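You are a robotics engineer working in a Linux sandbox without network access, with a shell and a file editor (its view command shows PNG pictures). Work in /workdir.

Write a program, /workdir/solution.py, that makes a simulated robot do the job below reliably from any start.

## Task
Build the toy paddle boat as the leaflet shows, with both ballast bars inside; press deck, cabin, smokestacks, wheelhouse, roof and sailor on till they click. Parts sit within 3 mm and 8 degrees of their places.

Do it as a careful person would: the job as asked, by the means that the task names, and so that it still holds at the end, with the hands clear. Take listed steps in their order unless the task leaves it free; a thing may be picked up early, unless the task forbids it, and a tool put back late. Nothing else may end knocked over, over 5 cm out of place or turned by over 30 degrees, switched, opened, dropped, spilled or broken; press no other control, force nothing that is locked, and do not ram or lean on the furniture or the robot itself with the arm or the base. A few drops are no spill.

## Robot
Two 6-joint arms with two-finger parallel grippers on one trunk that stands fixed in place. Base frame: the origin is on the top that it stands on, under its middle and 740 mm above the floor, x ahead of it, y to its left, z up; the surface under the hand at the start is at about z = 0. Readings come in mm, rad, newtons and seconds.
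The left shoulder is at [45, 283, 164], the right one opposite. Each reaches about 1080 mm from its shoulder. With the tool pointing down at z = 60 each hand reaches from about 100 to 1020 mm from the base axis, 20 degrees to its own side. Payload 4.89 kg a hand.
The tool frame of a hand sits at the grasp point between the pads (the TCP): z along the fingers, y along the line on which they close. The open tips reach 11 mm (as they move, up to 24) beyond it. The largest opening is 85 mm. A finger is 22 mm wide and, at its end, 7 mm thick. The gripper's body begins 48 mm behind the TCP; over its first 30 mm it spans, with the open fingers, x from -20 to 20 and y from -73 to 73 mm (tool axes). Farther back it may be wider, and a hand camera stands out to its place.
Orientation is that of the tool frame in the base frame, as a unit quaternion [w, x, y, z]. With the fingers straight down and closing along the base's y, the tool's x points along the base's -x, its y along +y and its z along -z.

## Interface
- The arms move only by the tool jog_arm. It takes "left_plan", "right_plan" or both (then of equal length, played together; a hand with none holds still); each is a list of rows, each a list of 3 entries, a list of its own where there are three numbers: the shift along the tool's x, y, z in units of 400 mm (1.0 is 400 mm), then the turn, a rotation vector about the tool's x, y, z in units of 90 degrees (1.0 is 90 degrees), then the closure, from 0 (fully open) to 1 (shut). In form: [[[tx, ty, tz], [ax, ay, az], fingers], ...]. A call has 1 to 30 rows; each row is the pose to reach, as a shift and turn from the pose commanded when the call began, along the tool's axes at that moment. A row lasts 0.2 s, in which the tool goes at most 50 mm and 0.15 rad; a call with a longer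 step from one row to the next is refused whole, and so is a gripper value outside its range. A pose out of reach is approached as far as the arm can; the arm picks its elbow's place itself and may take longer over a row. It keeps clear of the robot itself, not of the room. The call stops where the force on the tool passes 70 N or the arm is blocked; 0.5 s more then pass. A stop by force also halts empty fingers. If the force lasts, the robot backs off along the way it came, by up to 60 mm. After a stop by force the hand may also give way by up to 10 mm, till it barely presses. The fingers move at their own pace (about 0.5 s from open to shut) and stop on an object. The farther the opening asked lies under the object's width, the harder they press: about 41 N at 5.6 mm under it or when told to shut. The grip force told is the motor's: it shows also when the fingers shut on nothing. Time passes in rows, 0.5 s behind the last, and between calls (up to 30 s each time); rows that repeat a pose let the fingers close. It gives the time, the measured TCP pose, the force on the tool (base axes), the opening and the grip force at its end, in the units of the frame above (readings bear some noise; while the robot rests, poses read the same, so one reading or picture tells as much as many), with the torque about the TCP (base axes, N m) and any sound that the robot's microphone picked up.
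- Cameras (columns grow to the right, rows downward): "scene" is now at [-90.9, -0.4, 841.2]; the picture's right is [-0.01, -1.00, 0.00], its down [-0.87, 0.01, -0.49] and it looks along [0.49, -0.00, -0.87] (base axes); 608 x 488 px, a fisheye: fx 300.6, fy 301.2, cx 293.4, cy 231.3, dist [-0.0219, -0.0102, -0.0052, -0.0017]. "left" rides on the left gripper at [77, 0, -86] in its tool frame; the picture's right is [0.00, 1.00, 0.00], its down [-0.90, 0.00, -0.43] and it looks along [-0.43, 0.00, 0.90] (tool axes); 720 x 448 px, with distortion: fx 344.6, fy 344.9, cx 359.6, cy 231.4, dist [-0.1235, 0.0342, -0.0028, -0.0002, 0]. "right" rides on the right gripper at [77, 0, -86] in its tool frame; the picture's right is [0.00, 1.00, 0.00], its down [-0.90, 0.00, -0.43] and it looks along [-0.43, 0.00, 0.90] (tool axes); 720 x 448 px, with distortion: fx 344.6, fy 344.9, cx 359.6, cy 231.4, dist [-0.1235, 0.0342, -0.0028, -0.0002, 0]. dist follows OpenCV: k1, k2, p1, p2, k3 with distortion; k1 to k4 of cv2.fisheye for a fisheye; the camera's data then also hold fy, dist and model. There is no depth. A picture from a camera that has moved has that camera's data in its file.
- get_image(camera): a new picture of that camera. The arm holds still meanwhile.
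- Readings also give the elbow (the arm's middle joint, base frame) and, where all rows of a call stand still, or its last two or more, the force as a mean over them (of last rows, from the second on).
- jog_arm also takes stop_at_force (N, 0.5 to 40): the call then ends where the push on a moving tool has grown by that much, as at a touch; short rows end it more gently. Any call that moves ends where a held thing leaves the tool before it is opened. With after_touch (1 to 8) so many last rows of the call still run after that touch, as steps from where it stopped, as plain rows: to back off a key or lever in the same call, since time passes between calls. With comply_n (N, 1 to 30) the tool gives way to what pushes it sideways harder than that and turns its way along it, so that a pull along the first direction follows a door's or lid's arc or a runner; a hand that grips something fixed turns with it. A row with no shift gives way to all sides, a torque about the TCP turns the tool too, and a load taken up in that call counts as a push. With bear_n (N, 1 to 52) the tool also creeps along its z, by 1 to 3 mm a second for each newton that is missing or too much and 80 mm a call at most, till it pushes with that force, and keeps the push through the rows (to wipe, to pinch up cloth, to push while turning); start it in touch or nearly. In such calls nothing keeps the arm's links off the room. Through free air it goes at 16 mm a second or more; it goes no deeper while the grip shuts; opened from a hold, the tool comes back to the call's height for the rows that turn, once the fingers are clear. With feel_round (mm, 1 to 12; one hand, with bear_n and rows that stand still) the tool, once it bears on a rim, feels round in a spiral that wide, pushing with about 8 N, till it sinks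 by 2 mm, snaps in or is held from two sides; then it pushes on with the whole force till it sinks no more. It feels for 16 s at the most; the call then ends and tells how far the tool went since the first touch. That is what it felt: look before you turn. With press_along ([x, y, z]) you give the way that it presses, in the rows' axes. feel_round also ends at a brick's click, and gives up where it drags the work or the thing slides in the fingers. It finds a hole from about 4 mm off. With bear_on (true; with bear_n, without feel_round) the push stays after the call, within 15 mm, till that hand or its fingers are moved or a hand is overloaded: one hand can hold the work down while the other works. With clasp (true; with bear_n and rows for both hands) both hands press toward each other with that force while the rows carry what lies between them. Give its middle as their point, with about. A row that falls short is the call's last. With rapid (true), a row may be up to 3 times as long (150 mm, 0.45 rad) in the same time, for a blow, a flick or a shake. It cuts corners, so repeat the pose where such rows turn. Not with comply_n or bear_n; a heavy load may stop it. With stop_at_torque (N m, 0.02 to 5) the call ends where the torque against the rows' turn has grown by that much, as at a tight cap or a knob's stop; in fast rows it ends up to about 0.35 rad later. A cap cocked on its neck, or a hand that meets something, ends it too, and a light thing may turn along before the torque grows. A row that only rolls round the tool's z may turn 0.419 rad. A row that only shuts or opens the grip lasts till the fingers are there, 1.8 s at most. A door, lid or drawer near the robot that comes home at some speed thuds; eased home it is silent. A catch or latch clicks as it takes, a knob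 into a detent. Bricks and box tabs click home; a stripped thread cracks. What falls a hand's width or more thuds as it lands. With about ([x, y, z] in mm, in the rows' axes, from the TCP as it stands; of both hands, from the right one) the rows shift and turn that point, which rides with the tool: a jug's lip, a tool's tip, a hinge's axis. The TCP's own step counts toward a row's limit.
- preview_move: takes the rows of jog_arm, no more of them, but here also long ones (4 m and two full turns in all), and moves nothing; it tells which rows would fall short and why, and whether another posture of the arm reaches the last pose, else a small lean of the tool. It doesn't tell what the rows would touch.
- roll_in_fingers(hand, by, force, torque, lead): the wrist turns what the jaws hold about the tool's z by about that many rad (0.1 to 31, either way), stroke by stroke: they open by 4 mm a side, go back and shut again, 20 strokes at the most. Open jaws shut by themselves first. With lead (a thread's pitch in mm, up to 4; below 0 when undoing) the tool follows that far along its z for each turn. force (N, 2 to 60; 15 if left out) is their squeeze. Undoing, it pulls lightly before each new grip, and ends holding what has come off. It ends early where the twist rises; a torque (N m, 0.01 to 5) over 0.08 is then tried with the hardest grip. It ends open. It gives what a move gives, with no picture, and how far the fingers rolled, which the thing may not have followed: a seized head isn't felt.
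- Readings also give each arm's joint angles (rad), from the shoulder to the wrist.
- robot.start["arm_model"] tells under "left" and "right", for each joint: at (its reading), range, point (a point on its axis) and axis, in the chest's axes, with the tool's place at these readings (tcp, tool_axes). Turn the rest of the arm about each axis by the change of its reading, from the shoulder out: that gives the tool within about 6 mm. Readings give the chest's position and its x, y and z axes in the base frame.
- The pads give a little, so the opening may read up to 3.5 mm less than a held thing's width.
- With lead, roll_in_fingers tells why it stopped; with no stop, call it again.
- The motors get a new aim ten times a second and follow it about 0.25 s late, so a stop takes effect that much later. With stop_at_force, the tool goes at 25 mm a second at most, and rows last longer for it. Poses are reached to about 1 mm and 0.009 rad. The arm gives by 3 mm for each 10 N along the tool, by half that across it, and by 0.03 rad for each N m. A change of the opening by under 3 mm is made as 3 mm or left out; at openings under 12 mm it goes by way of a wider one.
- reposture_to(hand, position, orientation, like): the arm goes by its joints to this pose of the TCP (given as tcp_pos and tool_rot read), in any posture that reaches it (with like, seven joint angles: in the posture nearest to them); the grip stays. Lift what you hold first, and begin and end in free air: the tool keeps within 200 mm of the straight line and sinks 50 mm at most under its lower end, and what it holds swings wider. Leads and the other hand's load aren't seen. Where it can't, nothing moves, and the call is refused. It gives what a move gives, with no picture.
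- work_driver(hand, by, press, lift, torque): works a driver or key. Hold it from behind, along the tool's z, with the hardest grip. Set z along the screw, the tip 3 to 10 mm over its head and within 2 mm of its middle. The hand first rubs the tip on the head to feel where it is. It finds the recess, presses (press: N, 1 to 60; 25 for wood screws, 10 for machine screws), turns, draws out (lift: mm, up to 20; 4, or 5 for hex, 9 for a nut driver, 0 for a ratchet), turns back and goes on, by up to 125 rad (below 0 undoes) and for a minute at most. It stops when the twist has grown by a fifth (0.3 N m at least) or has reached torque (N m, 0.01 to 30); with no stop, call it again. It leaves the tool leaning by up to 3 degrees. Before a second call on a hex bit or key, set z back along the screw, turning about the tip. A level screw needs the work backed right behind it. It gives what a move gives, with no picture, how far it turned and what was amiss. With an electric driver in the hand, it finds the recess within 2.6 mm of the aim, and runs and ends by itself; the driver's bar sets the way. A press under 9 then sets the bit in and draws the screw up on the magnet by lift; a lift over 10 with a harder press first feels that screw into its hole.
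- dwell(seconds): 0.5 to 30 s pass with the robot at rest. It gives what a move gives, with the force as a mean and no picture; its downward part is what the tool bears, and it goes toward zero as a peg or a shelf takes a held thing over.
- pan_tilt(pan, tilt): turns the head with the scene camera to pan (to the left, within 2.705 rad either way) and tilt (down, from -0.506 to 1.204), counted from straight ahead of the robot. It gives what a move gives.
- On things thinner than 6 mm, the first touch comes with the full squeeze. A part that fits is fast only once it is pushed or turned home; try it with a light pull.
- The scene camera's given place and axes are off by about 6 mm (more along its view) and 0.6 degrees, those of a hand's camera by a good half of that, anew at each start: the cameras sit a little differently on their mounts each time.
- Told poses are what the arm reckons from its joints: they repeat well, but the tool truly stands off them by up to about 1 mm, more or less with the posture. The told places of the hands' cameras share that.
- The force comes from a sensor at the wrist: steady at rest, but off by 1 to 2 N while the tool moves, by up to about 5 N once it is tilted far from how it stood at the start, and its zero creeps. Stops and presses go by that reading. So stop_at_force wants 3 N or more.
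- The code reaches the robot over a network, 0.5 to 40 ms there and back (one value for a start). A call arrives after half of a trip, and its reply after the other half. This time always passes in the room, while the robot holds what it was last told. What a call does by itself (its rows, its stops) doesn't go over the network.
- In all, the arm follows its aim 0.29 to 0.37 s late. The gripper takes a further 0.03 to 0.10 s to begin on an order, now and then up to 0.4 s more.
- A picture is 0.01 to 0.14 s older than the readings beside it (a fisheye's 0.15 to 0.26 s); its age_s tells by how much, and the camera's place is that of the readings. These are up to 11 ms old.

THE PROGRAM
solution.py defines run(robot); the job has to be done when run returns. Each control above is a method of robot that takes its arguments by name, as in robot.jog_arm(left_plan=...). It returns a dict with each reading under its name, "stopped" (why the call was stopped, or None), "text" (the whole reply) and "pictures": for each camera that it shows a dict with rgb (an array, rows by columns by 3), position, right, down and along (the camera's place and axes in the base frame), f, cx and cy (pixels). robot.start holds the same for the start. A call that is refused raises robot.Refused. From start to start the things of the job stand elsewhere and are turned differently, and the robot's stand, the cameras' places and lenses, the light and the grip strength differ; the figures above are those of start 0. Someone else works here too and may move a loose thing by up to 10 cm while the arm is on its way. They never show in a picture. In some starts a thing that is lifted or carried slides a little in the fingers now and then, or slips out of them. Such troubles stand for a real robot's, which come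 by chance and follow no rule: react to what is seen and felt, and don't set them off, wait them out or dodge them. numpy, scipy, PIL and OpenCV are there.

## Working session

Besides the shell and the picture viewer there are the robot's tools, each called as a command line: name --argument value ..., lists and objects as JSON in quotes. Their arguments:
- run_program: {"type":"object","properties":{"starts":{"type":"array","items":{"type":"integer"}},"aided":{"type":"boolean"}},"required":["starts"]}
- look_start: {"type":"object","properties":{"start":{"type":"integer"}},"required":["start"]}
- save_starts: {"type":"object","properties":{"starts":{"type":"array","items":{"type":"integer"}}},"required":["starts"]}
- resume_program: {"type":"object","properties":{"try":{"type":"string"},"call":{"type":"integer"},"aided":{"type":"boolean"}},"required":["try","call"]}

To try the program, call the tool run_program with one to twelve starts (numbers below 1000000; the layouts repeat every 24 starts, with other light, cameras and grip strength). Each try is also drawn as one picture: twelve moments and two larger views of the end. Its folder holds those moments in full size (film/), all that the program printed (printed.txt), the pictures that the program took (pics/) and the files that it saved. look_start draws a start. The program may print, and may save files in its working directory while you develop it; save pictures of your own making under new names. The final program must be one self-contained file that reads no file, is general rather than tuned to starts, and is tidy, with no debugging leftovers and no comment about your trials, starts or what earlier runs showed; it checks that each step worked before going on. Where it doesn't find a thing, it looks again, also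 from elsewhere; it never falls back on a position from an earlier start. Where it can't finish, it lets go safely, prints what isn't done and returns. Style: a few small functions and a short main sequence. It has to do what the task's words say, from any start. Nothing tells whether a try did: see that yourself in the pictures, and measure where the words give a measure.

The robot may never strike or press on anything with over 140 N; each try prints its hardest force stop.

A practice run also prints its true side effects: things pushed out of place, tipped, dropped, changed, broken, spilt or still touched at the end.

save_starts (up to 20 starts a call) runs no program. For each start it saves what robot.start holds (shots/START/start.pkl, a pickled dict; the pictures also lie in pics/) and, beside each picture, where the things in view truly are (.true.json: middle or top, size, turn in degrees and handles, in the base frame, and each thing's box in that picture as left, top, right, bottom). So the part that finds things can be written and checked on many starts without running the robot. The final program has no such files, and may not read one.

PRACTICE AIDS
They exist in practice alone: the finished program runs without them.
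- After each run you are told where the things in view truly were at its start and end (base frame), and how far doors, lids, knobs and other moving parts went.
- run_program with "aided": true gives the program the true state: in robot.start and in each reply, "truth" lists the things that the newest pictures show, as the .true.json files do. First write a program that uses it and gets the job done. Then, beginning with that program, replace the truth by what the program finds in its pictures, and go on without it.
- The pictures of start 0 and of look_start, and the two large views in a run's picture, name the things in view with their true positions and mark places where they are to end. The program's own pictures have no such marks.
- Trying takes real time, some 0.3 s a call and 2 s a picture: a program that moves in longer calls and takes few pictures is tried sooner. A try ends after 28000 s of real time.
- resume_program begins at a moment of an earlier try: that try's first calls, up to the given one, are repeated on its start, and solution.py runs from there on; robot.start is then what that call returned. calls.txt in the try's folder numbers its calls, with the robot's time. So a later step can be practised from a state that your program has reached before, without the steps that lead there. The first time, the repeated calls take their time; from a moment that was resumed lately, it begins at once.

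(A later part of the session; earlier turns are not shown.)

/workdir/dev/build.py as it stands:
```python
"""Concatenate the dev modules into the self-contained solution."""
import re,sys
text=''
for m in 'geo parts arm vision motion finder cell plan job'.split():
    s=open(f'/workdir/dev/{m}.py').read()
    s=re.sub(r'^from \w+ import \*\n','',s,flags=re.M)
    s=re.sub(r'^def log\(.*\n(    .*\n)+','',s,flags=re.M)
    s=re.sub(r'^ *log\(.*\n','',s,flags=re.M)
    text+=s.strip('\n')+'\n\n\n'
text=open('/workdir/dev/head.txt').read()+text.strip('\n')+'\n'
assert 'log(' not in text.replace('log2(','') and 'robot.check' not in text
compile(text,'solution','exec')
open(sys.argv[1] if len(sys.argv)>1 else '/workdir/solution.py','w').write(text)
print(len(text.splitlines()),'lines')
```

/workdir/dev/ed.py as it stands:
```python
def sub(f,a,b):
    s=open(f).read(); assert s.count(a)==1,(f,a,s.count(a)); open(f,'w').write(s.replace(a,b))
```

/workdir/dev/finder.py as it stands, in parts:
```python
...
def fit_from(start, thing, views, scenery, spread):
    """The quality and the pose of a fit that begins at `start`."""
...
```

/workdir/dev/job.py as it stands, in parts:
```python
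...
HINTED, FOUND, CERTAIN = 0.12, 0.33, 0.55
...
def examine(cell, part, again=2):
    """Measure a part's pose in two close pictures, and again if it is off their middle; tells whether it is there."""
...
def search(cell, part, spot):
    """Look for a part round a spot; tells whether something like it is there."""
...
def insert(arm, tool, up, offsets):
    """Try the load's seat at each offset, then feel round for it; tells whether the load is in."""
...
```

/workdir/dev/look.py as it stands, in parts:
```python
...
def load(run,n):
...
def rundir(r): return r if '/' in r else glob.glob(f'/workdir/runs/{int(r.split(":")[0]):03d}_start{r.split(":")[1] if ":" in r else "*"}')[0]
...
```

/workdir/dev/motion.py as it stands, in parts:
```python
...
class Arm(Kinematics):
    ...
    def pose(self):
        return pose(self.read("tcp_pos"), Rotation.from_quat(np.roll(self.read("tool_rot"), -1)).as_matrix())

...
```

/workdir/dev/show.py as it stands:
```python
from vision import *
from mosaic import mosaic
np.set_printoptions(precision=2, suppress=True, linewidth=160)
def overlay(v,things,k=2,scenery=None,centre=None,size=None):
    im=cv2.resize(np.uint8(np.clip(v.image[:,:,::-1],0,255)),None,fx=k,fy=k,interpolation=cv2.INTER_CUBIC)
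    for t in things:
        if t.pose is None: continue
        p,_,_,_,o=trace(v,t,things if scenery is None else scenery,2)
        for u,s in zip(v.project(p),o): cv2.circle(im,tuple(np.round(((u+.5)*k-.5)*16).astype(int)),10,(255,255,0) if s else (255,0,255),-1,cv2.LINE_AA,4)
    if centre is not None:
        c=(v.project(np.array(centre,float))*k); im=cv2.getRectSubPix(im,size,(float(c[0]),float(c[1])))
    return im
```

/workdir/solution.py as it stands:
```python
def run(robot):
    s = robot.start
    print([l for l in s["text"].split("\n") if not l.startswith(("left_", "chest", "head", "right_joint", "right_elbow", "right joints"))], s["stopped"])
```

View /workdir/v/a.png

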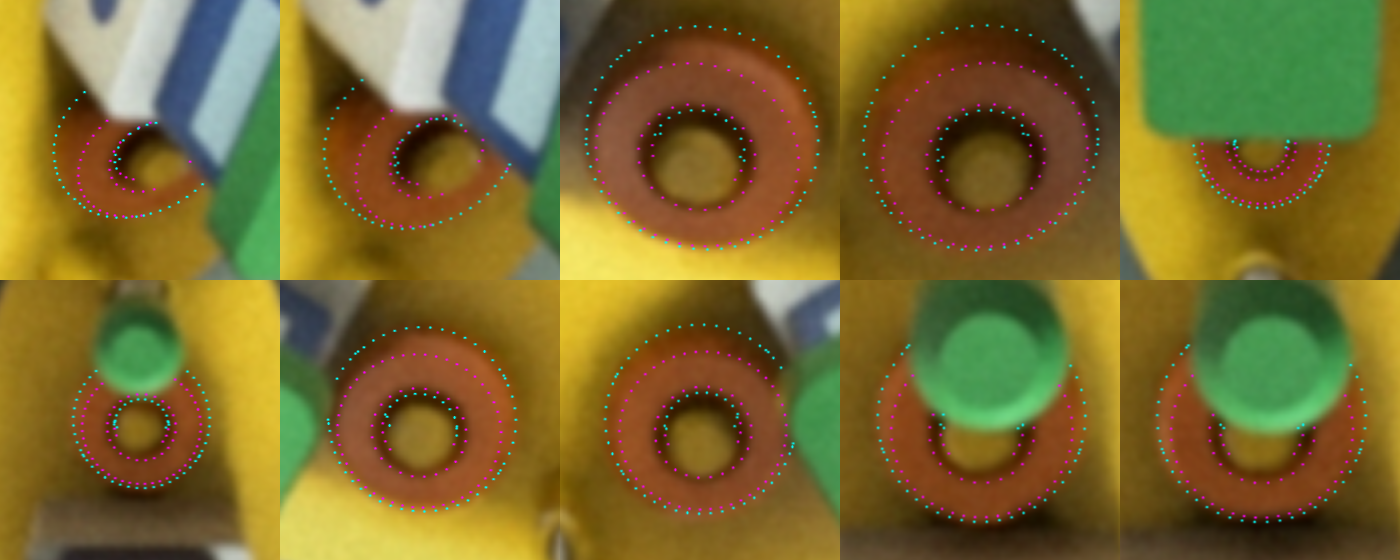

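```bash
cd /workdir && grep -n "seated" dev/job.py; python - <<'EOF'
import glob,re,collections,numpy as np
D=collections.defaultdict(list)
for d in sorted(glob.glob('/workdir/runs/02[1-8]_start*/log.txt')+glob.glob('/workdir/runs/032_start*/log.txt')):
    s=None
    for l in open(d):
        if l.startswith('seated'): s=[float(x) for x in l.split()[1:3]]
        m=re.match(r'examine ([a-z ]+) ([\d.]+) .*seat (\w+)',l)
        if m and s and s[0]>0: D[m[1],m[3]!='None'].append((s[0],float(m[2])))
        if m: s=None
for k,v in sorted(D.items()): print(k,len(v),sorted(v)[:6])
EOF
cat dev/t_exam.py | head -30
```

```text
16:    seat, rating, seated = seat_of(cell, part, slack=3), 0, (0, None)
18:        seated = fit_from(cell.hull.pose @ part.seats[seat], part, views, cell.scenery(), SEATED)
19:        seated = seated if seat_of(cell, part) is not None else (0, None)
21:    if rating < CERTAIN or not seated[0]:
24:    if part.fallen and rating > HINTED and seated[0] < CERTAIN:
31:    log("seated", round(seated[0], 2), round(rating, 2))
32:    if seated[0] > 0.8 * rating:
33:        part.pose = seated[1]
('ballast bar', False) 1 [(0.51, 0.78)]
('ballast bar', True) 79 [(0.77, 0.81), (0.86, 0.87), (0.86, 0.9), (0.87, 0.89), (0.89, 0.89), (0.9, 0.87)]
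('cabin', True) 38 [(0.58, 0.58), (0.59, 0.59), (0.61, 0.6), (0.61, 0.6), (0.61, 0.62), (0.62, 0.62)]
('deck', True) 42 [(0.51, 0.51), (0.57, 0.57), (0.59, 0.59), (0.6, 0.6), (0.6, 0.6), (0.61, 0.61)]
('life ring', True) 70 [(0.45, 0.44), (0.48, 0.49), (0.5, 0.5), (0.51, 0.51), (0.51, 0.52), (0.52, 0.51)]
('mast', True) 34 [(0.48, 0.5), (0.54, 0.55), (0.56, 0.56), (0.56, 0.57), (0.58, 0.59), (0.59, 0.62)]
('paddle wheel', True) 73 [(0.5, 0.5), (0.52, 0.51), (0.55, 0.55), (0.56, 0.56), (0.57, 0.57), (0.57, 0.57)]
('roof', True) 38 [(0.6, 0.61), (0.68, 0.69), (0.69, 0.69), (0.71, 0.74), (0.74, 0.75), (0.74, 0.75)]
('sailor', True) 1 [(0.69, 0.69)]
('smokestack', True) 74 [(0.62, 0.6), (0.63, 0.6), (0.65, 0.6), (0.65, 0.63), (0.65, 0.65), (0.68, 0.66)]
('wheelhouse', True) 38 [(0.58, 0.58), (0.58, 0.59), (0.59, 0.6), (0.6, 0.6), (0.6, 0.61), (0.6, 0.61)]
"""t_exam.py RUN:START idx pair... : find() for a fallen part"""
from look import *
np.set_printoptions(precision=2,suppress=True,linewidth=200)
run=rundir(sys.argv[1]); idx=int(sys.argv[2]); ims=[]
for pair in sys.argv[3:]:
    L=[load(run,int(n)) for n in pair.split(',')]; views=[v for v,_ in L]; things=L[-1][1]; part=things[3+idx]; part.fallen=True
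    T=[t['centre'] for t in views[0].p['truth'] if part.name.split()[-1] in t['name']]
    sc=[t for t in things if t.pose is not None]; size=part.shape.radius
    area=part.centre()+grid(40+2*size,40+2*size,2); area=area*(1,1,0)+floor(things[0],area)[...,None]*Z
    r=find(part,views,[area]+[apply(things[2].pose,grid(100,50,2)+z*Z) for z in (4,36)],sc,part.rests,hops=14)
    import finder; finder.log=print; right_way_round(part,views,[t for t in sc if t is not part])
    print(pair,round(r,2),part.centre(),part.pose[2,:3],T,np.array(evidence(part,views,sc)))
    for v in views[:2]: ims.append(overlay(v,[part],3 if size<35 else 2 if size<60 else 1,sc,part.centre(),(450,400)))
mosaic(ims,4,'/workdir/v/a.png')
```

```bash
cd /workdir && sed -n 1,30p dev/look.py | cut -c1-220; cat > /tmp/n.py <<'EOF'
import sys; sys.path.insert(0,'/workdir/dev')
from look import *
import job,finder,collections,re
from job import *
D=collections.defaultdict(list)
for name in ['32:%d'%s for s in (72,73,75,76,78,80,81,83,85,87,89,94)]:
    run=rundir(name); P=[]
    for l in open(run+'/log.txt'):
        m=re.search(r'picture (\d+)',l)
        if m: P.append(int(m[1]))
        m=re.match(r'examine ([a-z ]+) ([\d.]+) .*seat (\d)',l)
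        if m:
            absent={'ballast bar':[2],'deck':[4],'cabin':[5,7],'wheelhouse':[8],'roof':[9,10,11]}.get(m[1],[])
            if not absent: continue
            L=[load(run,n) for n in P[-2:]]; views=[v for v,_ in L]; things=L[-1][1]; hull=things[2]; K=kit()
            for i in absent:
                part=things[3+i]; keep=part.pose; sc=[t for t in things if t.pose is not None]
                q=fit_from(hull.pose@K[i].seats[0],part,views,sc,SEATED)[0]; part.pose=keep
                D[part.name].append(round(float(q),2))
for k,v in D.items(): print(k,len(v),sorted(v)[::-1][:8])
EOF
python /tmp/n.py; rm -f log.txt
```

```text
"""look.py RUN n n n ...: overlays of the believed world on pictures"""
from show import *
from plan import *
import pickle,sys,glob
@cache
def mean_lens(run,cam):
    L=[]
    for f in sorted(glob.glob(run+'/v_*.pkl'))[:60]:
        p=pickle.load(open(f,'rb')); r=p['read']
        if p['cam']==cam: L.append(inv(pose(r[cam+'_tcp_pos'],Rotation.from_quat(np.roll(r[cam+'_tool_rot'],-1)).as_matrix()))@camera_pose(p))
    L=np.array(L[:5]); return pose(L[:,:3,3].mean(0),Rotation.from_matrix(L[:,:3,:3]).mean().as_matrix())
def load(run,n):
    p=pickle.load(open(f'{run}/v_{n:03d}.pkl','rb')); w=p['world']; cam=p['cam']
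    things=[Thing('board',BOARD),Thing('leaflet',LEAFLET),Thing('hull',HULL),*kit()]
    for t,P in zip(things,w['poses']): t.pose=P
    for t,s in zip(things[3:],w['seats']): t.seat=s
    if cam=='scene': v=View(p,camera_pose(p))
    else:
        r=p['read']; tool=pose(r[cam+'_tcp_pos'],Rotation.from_quat(np.roll(r[cam+'_tool_rot'],-1)).as_matrix())
        hand=[prism("black", rectangle(*(high - low)[:2] / 2, *(high + low)[:2] / 2), low[2], high[2], at=tool) for low, high in gripper_boxes(r[cam+"_grip_width"]) + [[-0.5], [0.5]]]
        v=View(p,tool@(w['lenses'][cam] if 'lenses' in w else mean_lens(run,cam)),w['mounts'][cam],Shape(*hand).triangles); v.tool=tool; v.balance(things[0])
    v.p=p; v.load=[things[3+k] for k in w['load']]
    return v,things
def rundir(r): return r if '/' in r else glob.glob(f'/workdir/runs/{int(r.split(":")[0]):03d}_start{r.split(":")[1] if ":" in r else "*"}')[0]
if __name__=='__main__':
    run=rundir(sys.argv[1]); ims=[]
    for a in sys.argv[2:]:
        n,*f=a.split(':'); v,things=load(run,int(n)); known=[t for t in things if t.pose is not None]
        if f:
            t=things[int(f[0])+3]; k=3 if t.shape.radius<35 else 2 if t.shape.radius<60 else 1
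paddle wheel 24 [0.05, 0.05, 0.04, 0.04, 0.03, 0.03, 0.03, 0.03]
cabin 12 [0.08, 0.07, 0.07, 0.06, 0.06, 0.05, 0.04, 0.04]
smokestack 12 [0.06, 0.04, 0.03, 0.03, 0.03, 0.02, 0.02, 0.01]
wheelhouse 12 [0.04, 0.04, 0.03, 0.03, 0.03, 0.03, 0.03, 0.03]
roof 12 [0.1, 0.08, 0.08, 0.07, 0.07, 0.07, 0.06, 0.06]
life ring 12 [0.07, 0.04, 0.03, 0.03, 0.03, 0.03, 0.03, 0.02]
sailor 12 [0.13, 0.1, 0.09, 0.08, 0.07, 0.07, 0.06, 0.05]
mast 12 [0.04, 0.03, 0.03, 0.03, 0.03, 0.03, 0.02, 0.02]
```

```bash
cd /workdir; ls dev v | head -80; grep -n "FOUND" dev/*.py | head -30; grep -n "def examine" -A45 dev/job.py
```

```text
dev:
__pycache__
arm.py
ba.py
base.py
build.py
cell.py
devdrop.py
devsolution.py
ed.py
exp.py
finder.py
fit0.pkl
fit0.py
geo.py
head.txt
job.py
lg
look.py
mos.py
mosaic.py
motion.py
offl.py
ortho.py
parts.py
parts_param.py
plan.py
reach.py
show.py
spy.py
sum
t_bar.py
t_barsize.py
t_boat.py
t_cal.py
t_cal2.py
t_close.py
t_col.py
t_dbg.py
t_exam.py
t_find.py
t_g.py
t_grip.py
t_hull.py
t_l.py
t_leaf.py
t_lens.py
t_orient.py
t_plan.py
t_plan2.py
t_plan3.py
t_pole.py
t_pole2.py
t_scene.py
t_seat.py
t_slide.py
t_src.py
t_survey.py
t_tumble.py
t_why.py
vision.py

v:
a.png
b.png
sc0.png
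sc1.png
sc2.png
sc3.png
solution_020.py
solution_026.py
solution_032.py
solution_033.py
dev/job.py:5:HINTED, FOUND, CERTAIN = 0.12, 0.33, 0.55
dev/job.py:34:    if rating > FOUND and not cell.over_hull(part):
dev/job.py:37:    if again and rating > FOUND and norm(part.centre() - spot) > 20:
dev/job.py:39:    return rating > FOUND
9:def examine(cell, part, again=2):
10-    """Measure a part's pose in two close pictures, and again if it is off their middle; tells whether it is there."""
11-    size, spot, top = part.shape.radius, part.centre(), apply(part.pose, part.shape.corners)[:, 2].max()
12-    views = cell.look_twice(np.r_[spot[:2], top - 2], min(size, 60), 160 + size, 28)
13-    aboard = bool(norm(part.centre() - cell.hull.centre()) < 130)
14-    if aboard:
15-        cell.track_boat(views)
16-    seat, rating, seated = seat_of(cell, part, slack=3), 0, (0, None)
17-    if seat is not None:
18-        seated = fit_from(cell.hull.pose @ part.seats[seat], part, views, cell.scenery(), SEATED)
19-        seated = seated if seat_of(cell, part) is not None else (0, None)
20-        rating = find(part, views, [], cell.scenery(), [], hops=4)
21-    if rating < CERTAIN or not seated[0]:
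22-        areas = [cell.ground(part.centre() + grid(40 + 2 * size, 40 + 2 * size, 2))] + cell.shelves() * aboard
23-        rating = find(part, views, areas, cell.scenery(), part.rests if part.fallen else part.rests[:1], hops=14)
24-    if part.fallen and rating > HINTED and seated[0] < CERTAIN:
25-        views += cell.look_twice(part.centre(), min(size, 60), 160 + size, 35, unlike=views)
26-        if rating < CERTAIN or cell.over_hull(part):
27-            log("before tumble", round(rating, 2), cell.robot.check(part))
28-            rating, part.pose = tumble(part, views, cell.scenery())
29-        if not part.reversible:
30-            right_way_round(part, views, [thing for thing in cell.scenery() if thing is not part])
31-    log("seated", round(seated[0], 2), round(rating, 2))
32-    if seated[0] > 0.8 * rating:
33-        part.pose = seated[1]
34-    if rating > FOUND and not cell.over_hull(part):
35-        settle(part, views, cell.board, cell.scenery())
36-    log("examine", part.name, round(rating, 2), cell.robot.check(part), "seat", rating and seat_of(cell, part))
37-    if again and rating > FOUND and norm(part.centre() - spot) > 20:
38-        return examine(cell, part, again - 1)
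39-    return rating > FOUND
40-
41-
42-def search(cell, part, spot):
43-    """Look for a part round a spot; tells whether something like it is there."""
44-    part.pose = None
45-    views = cell.look_twice(cell.ground(spot), 110, 340, 20)
46-    areas = [cell.ground(spot + grid(260, 260, 2.5)), *cell.shelves()]
47-    rating = find(part, views, areas, cell.scenery(), part.rests, hops=10)
48-    log("search", part.name, round(rating, 2), cell.robot.check(part))
49-    return rating > HINTED
50-
51-
52-def locate(cell, part):
53-    """Find a part where it was, near there, or anywhere."""
54-    if part.pose is not None:
```

```bash
cd /workdir; cat dev/job.py; cat dev/ed.py
```

```text
from plan import *

# ---------------------------------------------------------------- the steps

HINTED, FOUND, CERTAIN = 0.12, 0.33, 0.55
SHOVE = 22


def examine(cell, part, again=2):
    """Measure a part's pose in two close pictures, and again if it is off their middle; tells whether it is there."""
    size, spot, top = part.shape.radius, part.centre(), apply(part.pose, part.shape.corners)[:, 2].max()
    views = cell.look_twice(np.r_[spot[:2], top - 2], min(size, 60), 160 + size, 28)
    aboard = bool(norm(part.centre() - cell.hull.centre()) < 130)
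    if aboard:
        cell.track_boat(views)
    seat, rating, seated = seat_of(cell, part, slack=3), 0, (0, None)
    if seat is not None:
        seated = fit_from(cell.hull.pose @ part.seats[seat], part, views, cell.scenery(), SEATED)
        seated = seated if seat_of(cell, part) is not None else (0, None)
        rating = find(part, views, [], cell.scenery(), [], hops=4)
    if rating < CERTAIN or not seated[0]:
        areas = [cell.ground(part.centre() + grid(40 + 2 * size, 40 + 2 * size, 2))] + cell.shelves() * aboard
        rating = find(part, views, areas, cell.scenery(), part.rests if part.fallen else part.rests[:1], hops=14)
    if part.fallen and rating > HINTED and seated[0] < CERTAIN:
        views += cell.look_twice(part.centre(), min(size, 60), 160 + size, 35, unlike=views)
        if rating < CERTAIN or cell.over_hull(part):
            log("before tumble", round(rating, 2), cell.robot.check(part))
            rating, part.pose = tumble(part, views, cell.scenery())
        if not part.reversible:
            right_way_round(part, views, [thing for thing in cell.scenery() if thing is not part])
    log("seated", round(seated[0], 2), round(rating, 2))
    if seated[0] > 0.8 * rating:
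        part.pose = seated[1]
    if rating > FOUND and not cell.over_hull(part):
        settle(part, views, cell.board, cell.scenery())
    log("examine", part.name, round(rating, 2), cell.robot.check(part), "seat", rating and seat_of(cell, part))
    if again and rating > FOUND and norm(part.centre() - spot) > 20:
        return examine(cell, part, again - 1)
    return rating > FOUND


def search(cell, part, spot):
    """Look for a part round a spot; tells whether something like it is there."""
    part.pose = None
    views = cell.look_twice(cell.ground(spot), 110, 340, 20)
    areas = [cell.ground(spot + grid(260, 260, 2.5)), *cell.shelves()]
    rating = find(part, views, areas, cell.scenery(), part.rests, hops=10)
    log("search", part.name, round(rating, 2), cell.robot.check(part))
    return rating > HINTED


def locate(cell, part):
    """Find a part where it was, near there, or anywhere."""
    if part.pose is not None:
        spot = part.centre()
        if not part.fallen and examine(cell, part):
            return
        part.fallen = True
        if search(cell, part, spot) and examine(cell, part):
            return
    part.pose = None
    cell.survey()
    if part.pose is None or not examine(cell, part):
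        part.pose, part.fallen = None, True
        raise Setback(f"the {part.name} is not to be found")


def seat_of(cell, part, slack=1):
    """The number of the seat that a part is in, if any."""
    for k in cell.free_seats(part):
        errors = inv(cell.hull.pose @ part.seats[k]) @ part.pose @ part.likenesses
        if norm(apply(errors[0], part.shape.centre) - part.shape.centre) < 2.4 * slack and \
                ((errors[:, 2, 2] > np.cos(np.radians(7 * slack))) & (errors[:, 0, 0] > np.cos(np.radians(11 * slack)))).any():
            return k


def pick(cell, part, arm, width, tool, spread):
    cell.use(arm)
    grip, arm.opening = inv(tool) @ part.pose, min(FULL_OPENING, width + spread)
    arm.travel(pose(50 * way_in(tool)) @ tool)
    view = arm.picture()
    fit([part], [view], cell.scenery(), (0.3, 0.3, 0.1, 0.002, 0.002, 0.005), (4, 3, 2, 2))
    edges, paint, shown = evidence(part, [view], cell.scenery())
    log("hover", part.name, np.array([edges, paint, shown]), part.centre() - apply(tool @ grip, part.shape.centre), cell.robot.check(part))
    if shown > 0.3 and (edges < 0.25 or paint < 0.3 and not part.fallen):
        raise Setback(f"the {part.name} has been moved")
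    arm.feel(tool, stride=3)
    short = (inv(arm.pose()) @ tool)[:3, 3]
    if norm(short) > 2.5:
        raise Setback(f"the fingers met something on their way to the {part.name}")
    arm.set_fingers(width - 9)
    log("closed", short, arm.read("grip_width"))
    if not -4 < arm.read("grip_width") - width < 2.5:
        arm.set_fingers(max(width, arm.read("grip_width")) + spread)
        raise Setback(f"the fingers did not get the {part.name}")
    arm.load, arm.grip, arm.width = part, pose(short * (1, 0, 1)) @ grip, width
    if arm.feel(shift(z=part.entry + 3) @ arm.pose(), stride=3, force=12):
        arm.release(spread)
        raise Setback(f"the {part.name} did not come up")


def check_grip(cell, arm, view):
    """Measure how the load sits in the fingers: as it was taken, or slid toward their tips."""
    part, tool, fits = arm.load, arm.pose(), []
    sight = unit(part.centre() - view.pose[:3, 3])
    across = unit(np.cross(tool[:3, 1], sight))
    for slide in (0, 2.7, 4.2, 6, 8):
        part.pose = tool @ shift(z=slide) @ arm.grip
        frame = pose(part.centre(), np.c_[across, np.cross(sight, across), sight])
        fit([part], [view], cell.scenery(), (0.4, 0.2, 0.03, 0.002, 0.003, 0.002), (5, 4, 3, 2, 2), frame)
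        doubt = 0.1 * (slide > 0) + 0.1 * norm(part.centre() - frame[:3, 3])
        fits.append((evidence(part, [view], cell.scenery())[0] - doubt, part.pose))
    part.pose = max(fits, key=first)[1]
    log("grip", part.name, np.array([f[0] for f in fits]), apply(inv(tool), part.centre()) - apply(arm.grip, part.shape.centre), cell.robot.check(part))
    arm.grip = inv(tool) @ part.pose


def hover(cell, arm, base, targets, watching):
    """Bring the load just over the best of the targets, checking grip and boat on the way; gives that target."""
    part = arm.load
    for low in (False, True):
        tool = stance_for(cell, arm, base.pose @ targets)
        target = inv(base.pose) @ tool @ arm.grip
        arm.travel(shift(z=arm.headroom(tool)) @ tool)
        if low and arm.feel(shift(z=part.entry + 7) @ tool, stride=3):
            raise Setback(f"the {part.name} met something on its way down")
        view = arm.picture()
        check_grip(cell, arm, view)
        if watching:
            cell.track_boat([view])
        if watching and cell.adrift:
            cell.find_boat()
            return hover(cell, arm, base, targets, watching=False)
    return base.pose @ target


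def lower(arm, tool, up, beyond):
    """Lower the load to a pose, and so far beyond, till it touches; tells how high above the pose that is."""
    arm.move(pose((arm.load.entry + 3.5) * up) @ tool, stride=2)
    if not arm.feel(pose(-beyond * up) @ tool, stride=1, force=8 if beyond else 4) and beyond:
        raise Setback(f"nothing bears the {arm.load.name}")
    log("down", arm.pose()[:3, 3] - tool[:3, 3])
    return (arm.pose() - tool)[:3, 3] @ up


def insert(arm, tool, up, offsets):
    """Try the load's seat at each offset, then feel round for it; tells whether the load is in."""
    part = arm.load
    limit, sideways = min(4.5, part.entry / 2 + 0.7), unit(np.cross(tool[:3, 1], up))
    if part.drop:
        return lower(arm, tool, up, beyond=0) < limit
    for x, y in offsets:
        if lower(arm, pose(x * sideways + y * tool[:3, 1]) @ tool, up, beyond=9) < limit:
            return True
    sank = arm.feel_round()
    log("felt", arm.pose()[:3, 3] - tool[:3, 3], sank)
    return sank or (arm.pose() - tool)[:3, 3] @ up < limit


def mount(cell, arm, targets):
    """Put the load into one of its seats and let go; after a miss, measure the boat again and search wider."""
    part, clicks = arm.load, cell.clicks
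    for offsets in ([(0, 0)], [(0, 0), (1.6, 0), (-1.6, 0), (0, 1.4), (0, -1.4), (3.2, 0), (-3.2, 0), (0, 0)]):
        if len(offsets) > 1:
            arm.rise()
            cell.find_boat()
        target = hover(cell, arm, cell.hull, targets, watching=True)
        tool = target @ inv(arm.grip)
        if insert(arm, tool, cell.hull.pose[:3, 2], offsets):
            part.pose, part.fallen = shift(z=-part.drop) @ target, False
            carry([part, *cell.boat()], shift(*(arm.pose() - tool)[:2, 3]) if len(offsets) == 1 else np.eye(4))
            arm.release(RELEASE_SPREAD)
            part.clicked = cell.clicks > clicks
            return
    raise Setback(f"the {part.name} does not go into its place")


def lay_down(cell, arm, targets):
    """Put the load down on the board and let go."""
    part, target = arm.load, hover(cell, arm, cell.board, targets, watching=False)
    height = lower(arm, target @ inv(arm.grip), Z, beyond=9)
    part.pose, part.fallen = target, part.fallen or abs(height) > 3 or 0.05 < abs(target[2, 2]) < 0.998
    arm.release(RELEASE_SPREAD)


def touch(cell, part, spots):
    """Set the shut fingers on a part at the best of some spots on its top; gives the arm."""
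    targets = np.array([pose(spot) @ turn(Z, heading(cell.hull.pose) + yaw) for spot in spots for yaw in range(0, 360, 30)])
    options = []
    for arm in cell.arms:
        space = Space(cell, arm, above=max(spot[2] for spot in spots) + 3)
        cost, tool = Stances(space, [Grasp(DOWN @ shift(z=-tip_depth(0)), 0)], targets, 0).best(0)
        options.append((cost + cell.switching_cost(arm), arm, tool))
    cost, arm, tool = min(options, key=first)
    if np.isinf(cost):
        raise Setback(f"no hand can get at the {part.name}")
    cell.use(arm)
    arm.opening = 0
    arm.travel(shift(z=arm.headroom(tool)) @ tool)
    touched = arm.feel(shift(z=7) @ tool, stride=3) or arm.feel(shift(z=-5) @ tool, stride=1)
    log("touch", round(arm.pose()[2, 3] - tool[2, 3], 1))
    if not touched or arm.pose()[2, 3] - tool[2, 3] > 5:
        raise Setback(f"the top of the {part.name} is not where it was seen")
    return arm


def shove(cell, part):
    """Drag a part that no hand can take toward open room."""
    points = apply(part.pose, part.shape.cloud)
    others = Space(cell, cell.active, without=[part], above=points[:, 2].min() + 4).points
    ways = np.c_[circle(SHOVE, corners=16), np.zeros(16)]
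    gaps = cKDTree(others).query(points + ways[:, None], distance_upper_bound=25)[0]
    way = ways[np.argmax(np.sqrt(np.minimum(gaps, 25)).mean(1) + cell.random.normal(0, 0.1, len(ways)))]
    tops = points[points[:, 2] > points[:, 2].max() - 4]
    part.fallen = True
    arm = touch(cell, part, tops[np.argsort(norm(tops - part.centre()))[:30:3]])
    arm.feel(shift(z=-3) @ arm.pose(), stride=1, force=5)
    arm.feel(pose(way - 2 * Z) @ arm.pose(), stride=3, force=12)
    log("shoved", part.name, way)
    arm.rise()


def press(cell, part):
    """Press on a part with the shut fingers till it clicks."""
    clicks = cell.clicks
    arm = touch(cell, part, [apply(cell.hull.pose @ part.seats[seat_of(cell, part)], part.button)])
    for force in (12, 18, 25, 32, 39, 46, 52):
        if cell.clicks == clicks:
            arm.play([arm.pose()] * 4, bear_n=force)
    part.clicked, part.presses = cell.clicks > clicks, part.presses + 1
    log("pressed", part.name, part.clicked)
    arm.rise()


def transfer(cell, part):
    """Bring a part to its seat, or nearer to that."""
    for spread in (PICK_SPREAD, TIGHT_SPREAD):
        if spread == TIGHT_SPREAD:
            cell.survey(known=part)
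        if plan := plan_transfer(cell, part, spread):
            grasp, base, targets = plan
            pick(cell, part, *grasp, spread)
            return (mount if base is cell.hull else lay_down)(cell, cell.active, inv(base.pose) @ targets)
    if not cell.restlessness:
        raise Setback(f"no hand can take the {part.name}")
    shove(cell, part)


def recover(cell):
    """Get the hand clear and empty after a setback."""
    arm = cell.active
    arm.rise()
    if arm.load:
        cell.adrift = True
        places = np.reshape([place @ arm.load.likenesses for place in resting_places(cell, arm.load)], (-1, 4, 4))
        lay_down(cell, arm, inv(cell.board.pose) @ places)


def persist(cell, step, tries):
    """Repeat a step till it tells that it is done, in other postures after each setback; tells whether it got there."""
    cell.restlessness = cell.body_margin = 0
    for _ in range(tries):
        try:
            if cell.restlessness and cell.active:
                recover(cell)
            if step():
                return True
        except Setback as setback:
            print(f"Setback: {setback}.")
            log("SETBACK", setback)
            cell.restlessness += 2
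    return False


def prepare(cell):
    """Get the arms out of the way, calibrate the cameras and find everything."""
    for arm in cell.arms:
        if arm.berth is None:
            arm.fold()
    if not any(arm.calibrated for arm in cell.arms):
        cell.orient()
    cell.calibrate_cameras()
    cell.survey()
    return True


def advance(cell, part):
    """Take the next step that a part needs; tells whether it is in its place and fast."""
    if not part.clicked:
        locate(cell, part)
    if cell.adrift:
        cell.find_boat()
        return False
    seat = seat_of(cell, part, slack=3 if part.clicked else 1)
    if seat is None:
        transfer(cell, part)
    elif part.button and not part.clicked and part.presses < 3:
        press(cell, part)
    else:
        part.seat, part.pose, part.fallen = seat, cell.hull.pose @ part.seats[seat], False
    return part.seat is not None


def withdraw(cell):
    if cell.active:
        recover(cell)
        cell.active.travel(cell.active.berth)
    return True


def let_go(arm):
    """Lower the load where it is till it touches, and open the fingers."""
    arm.feel(shift(z=-arm.pose()[2, 3]) @ arm.pose(), stride=4)
    arm.release(PICK_SPREAD)
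    return True


def run(robot):
    cell = Cell(robot)
    rechecked = [part for part in cell.parts if part.shape in (WHEEL, RING)]
    if persist(cell, lambda: prepare(cell), 4):
        for part in cell.parts + rechecked:
            part.seat = None
            if not persist(cell, lambda: advance(cell, part), 20):
                break
    if not persist(cell, lambda: withdraw(cell), 4) and cell.active.load:
        persist(cell, lambda: let_go(cell.active), 1)
    for part in cell.parts:
        if part.seat is None or part.button and not part.clicked:
            print(f"Not done: the {part.name} {'is not in its place' if part.seat is None else 'did not click'}.")
def sub(f,a,b):
    s=open(f).read(); assert s.count(a)==1,(f,a,s.count(a)); open(f,'w').write(s.replace(a,b))
```

```bash
cd /workdir/dev; python - <<'E'
from ed import sub
sub('job.py',"HINTED, FOUND, CERTAIN = 0.12, 0.33, 0.55","HINTED, LIKELY, FOUND, CERTAIN = 0.12, 0.22, 0.33, 0.55")
sub('job.py',"""        return examine(cell, part, again - 1)
    return rating > FOUND
""","""        return examine(cell, part, again - 1)
    return rating > FOUND or seated[0] > max(LIKELY, 0.8 * rating)
""")
E
cd /workdir; python dev/build.py; wc solution.py; python -m pyflakes solution.py 2>&1 | head; cp solution.py v/solution_034.py; diff v/solution_033.py solution.py
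```

```text
1748 lines
 1748 11091 89755 solution.py
python3.13: No module named pyflakes
444a445,447
> STAND = Shape(lathe("black", (52, 0), (52, 105)), prism("black", rectangle(105, 42, x=-20), 90, 125),
>               loft("black", (circle(25, corners=8), 125), (circle(25, x=-60, corners=8), 520)),
>               *[lathe("black", (80, 0), (65, 100), (65, 230), x=45, y=y) for y in (283, -283)])
695c698
<         """Boxes round the hand and what it holds."""
---
>         """Boxes round the hand and what it holds; empty fingers may still be on their way to the opening asked."""
697c700
<             return gripper_boxes(self.opening)
---
>             return gripper_boxes(*sorted([self.opening, self.read("grip_width")], reverse=True))
752c755,758
<         self.play(self.line(shift(z=self.headroom(self.pose())) @ self.pose(), 10))
---
>         """Go straight up till clear. After a press, part of the first move only takes the push off."""
>         for _ in range(3):
>             if (height := self.headroom(self.pose())) > 1.5:
>                 self.play(self.line(shift(z=height) @ self.pose(), 10))
833c839
<         things = [thing for thing in cell.scenery() if thing not in (cell.leaflet, *without)]
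---
>         things = [thing for thing in cell.scenery() if thing not in (cell.leaflet, cell.stand, *without)]
1054a1061
>         self.stand = Thing("stand", STAND, np.eye(4))
1068c1075
<         return [thing for thing in (self.board, self.leaflet, self.hull, *self.parts) if thing.pose is not None]
---
>         return [thing for thing in (self.board, self.leaflet, self.stand, self.hull, *self.parts) if thing.pose is not None]
1110c1117
<         blinds = np.vstack([apply(thing.pose, thing.shape.triangles) for thing in (self.leaflet, *self.boat())])
---
>         blinds = np.vstack([apply(thing.pose, thing.shape.triangles) for thing in (self.leaflet, self.stand, *self.boat())])
1429c1436
< HINTED, FOUND, CERTAIN = 0.12, 0.33, 0.55
---
> HINTED, LIKELY, FOUND, CERTAIN = 0.12, 0.22, 0.33, 0.55
1460c1467
<     return rating > FOUND
---
>     return rating > FOUND or seated[0] > max(LIKELY, 0.8 * rating)
```

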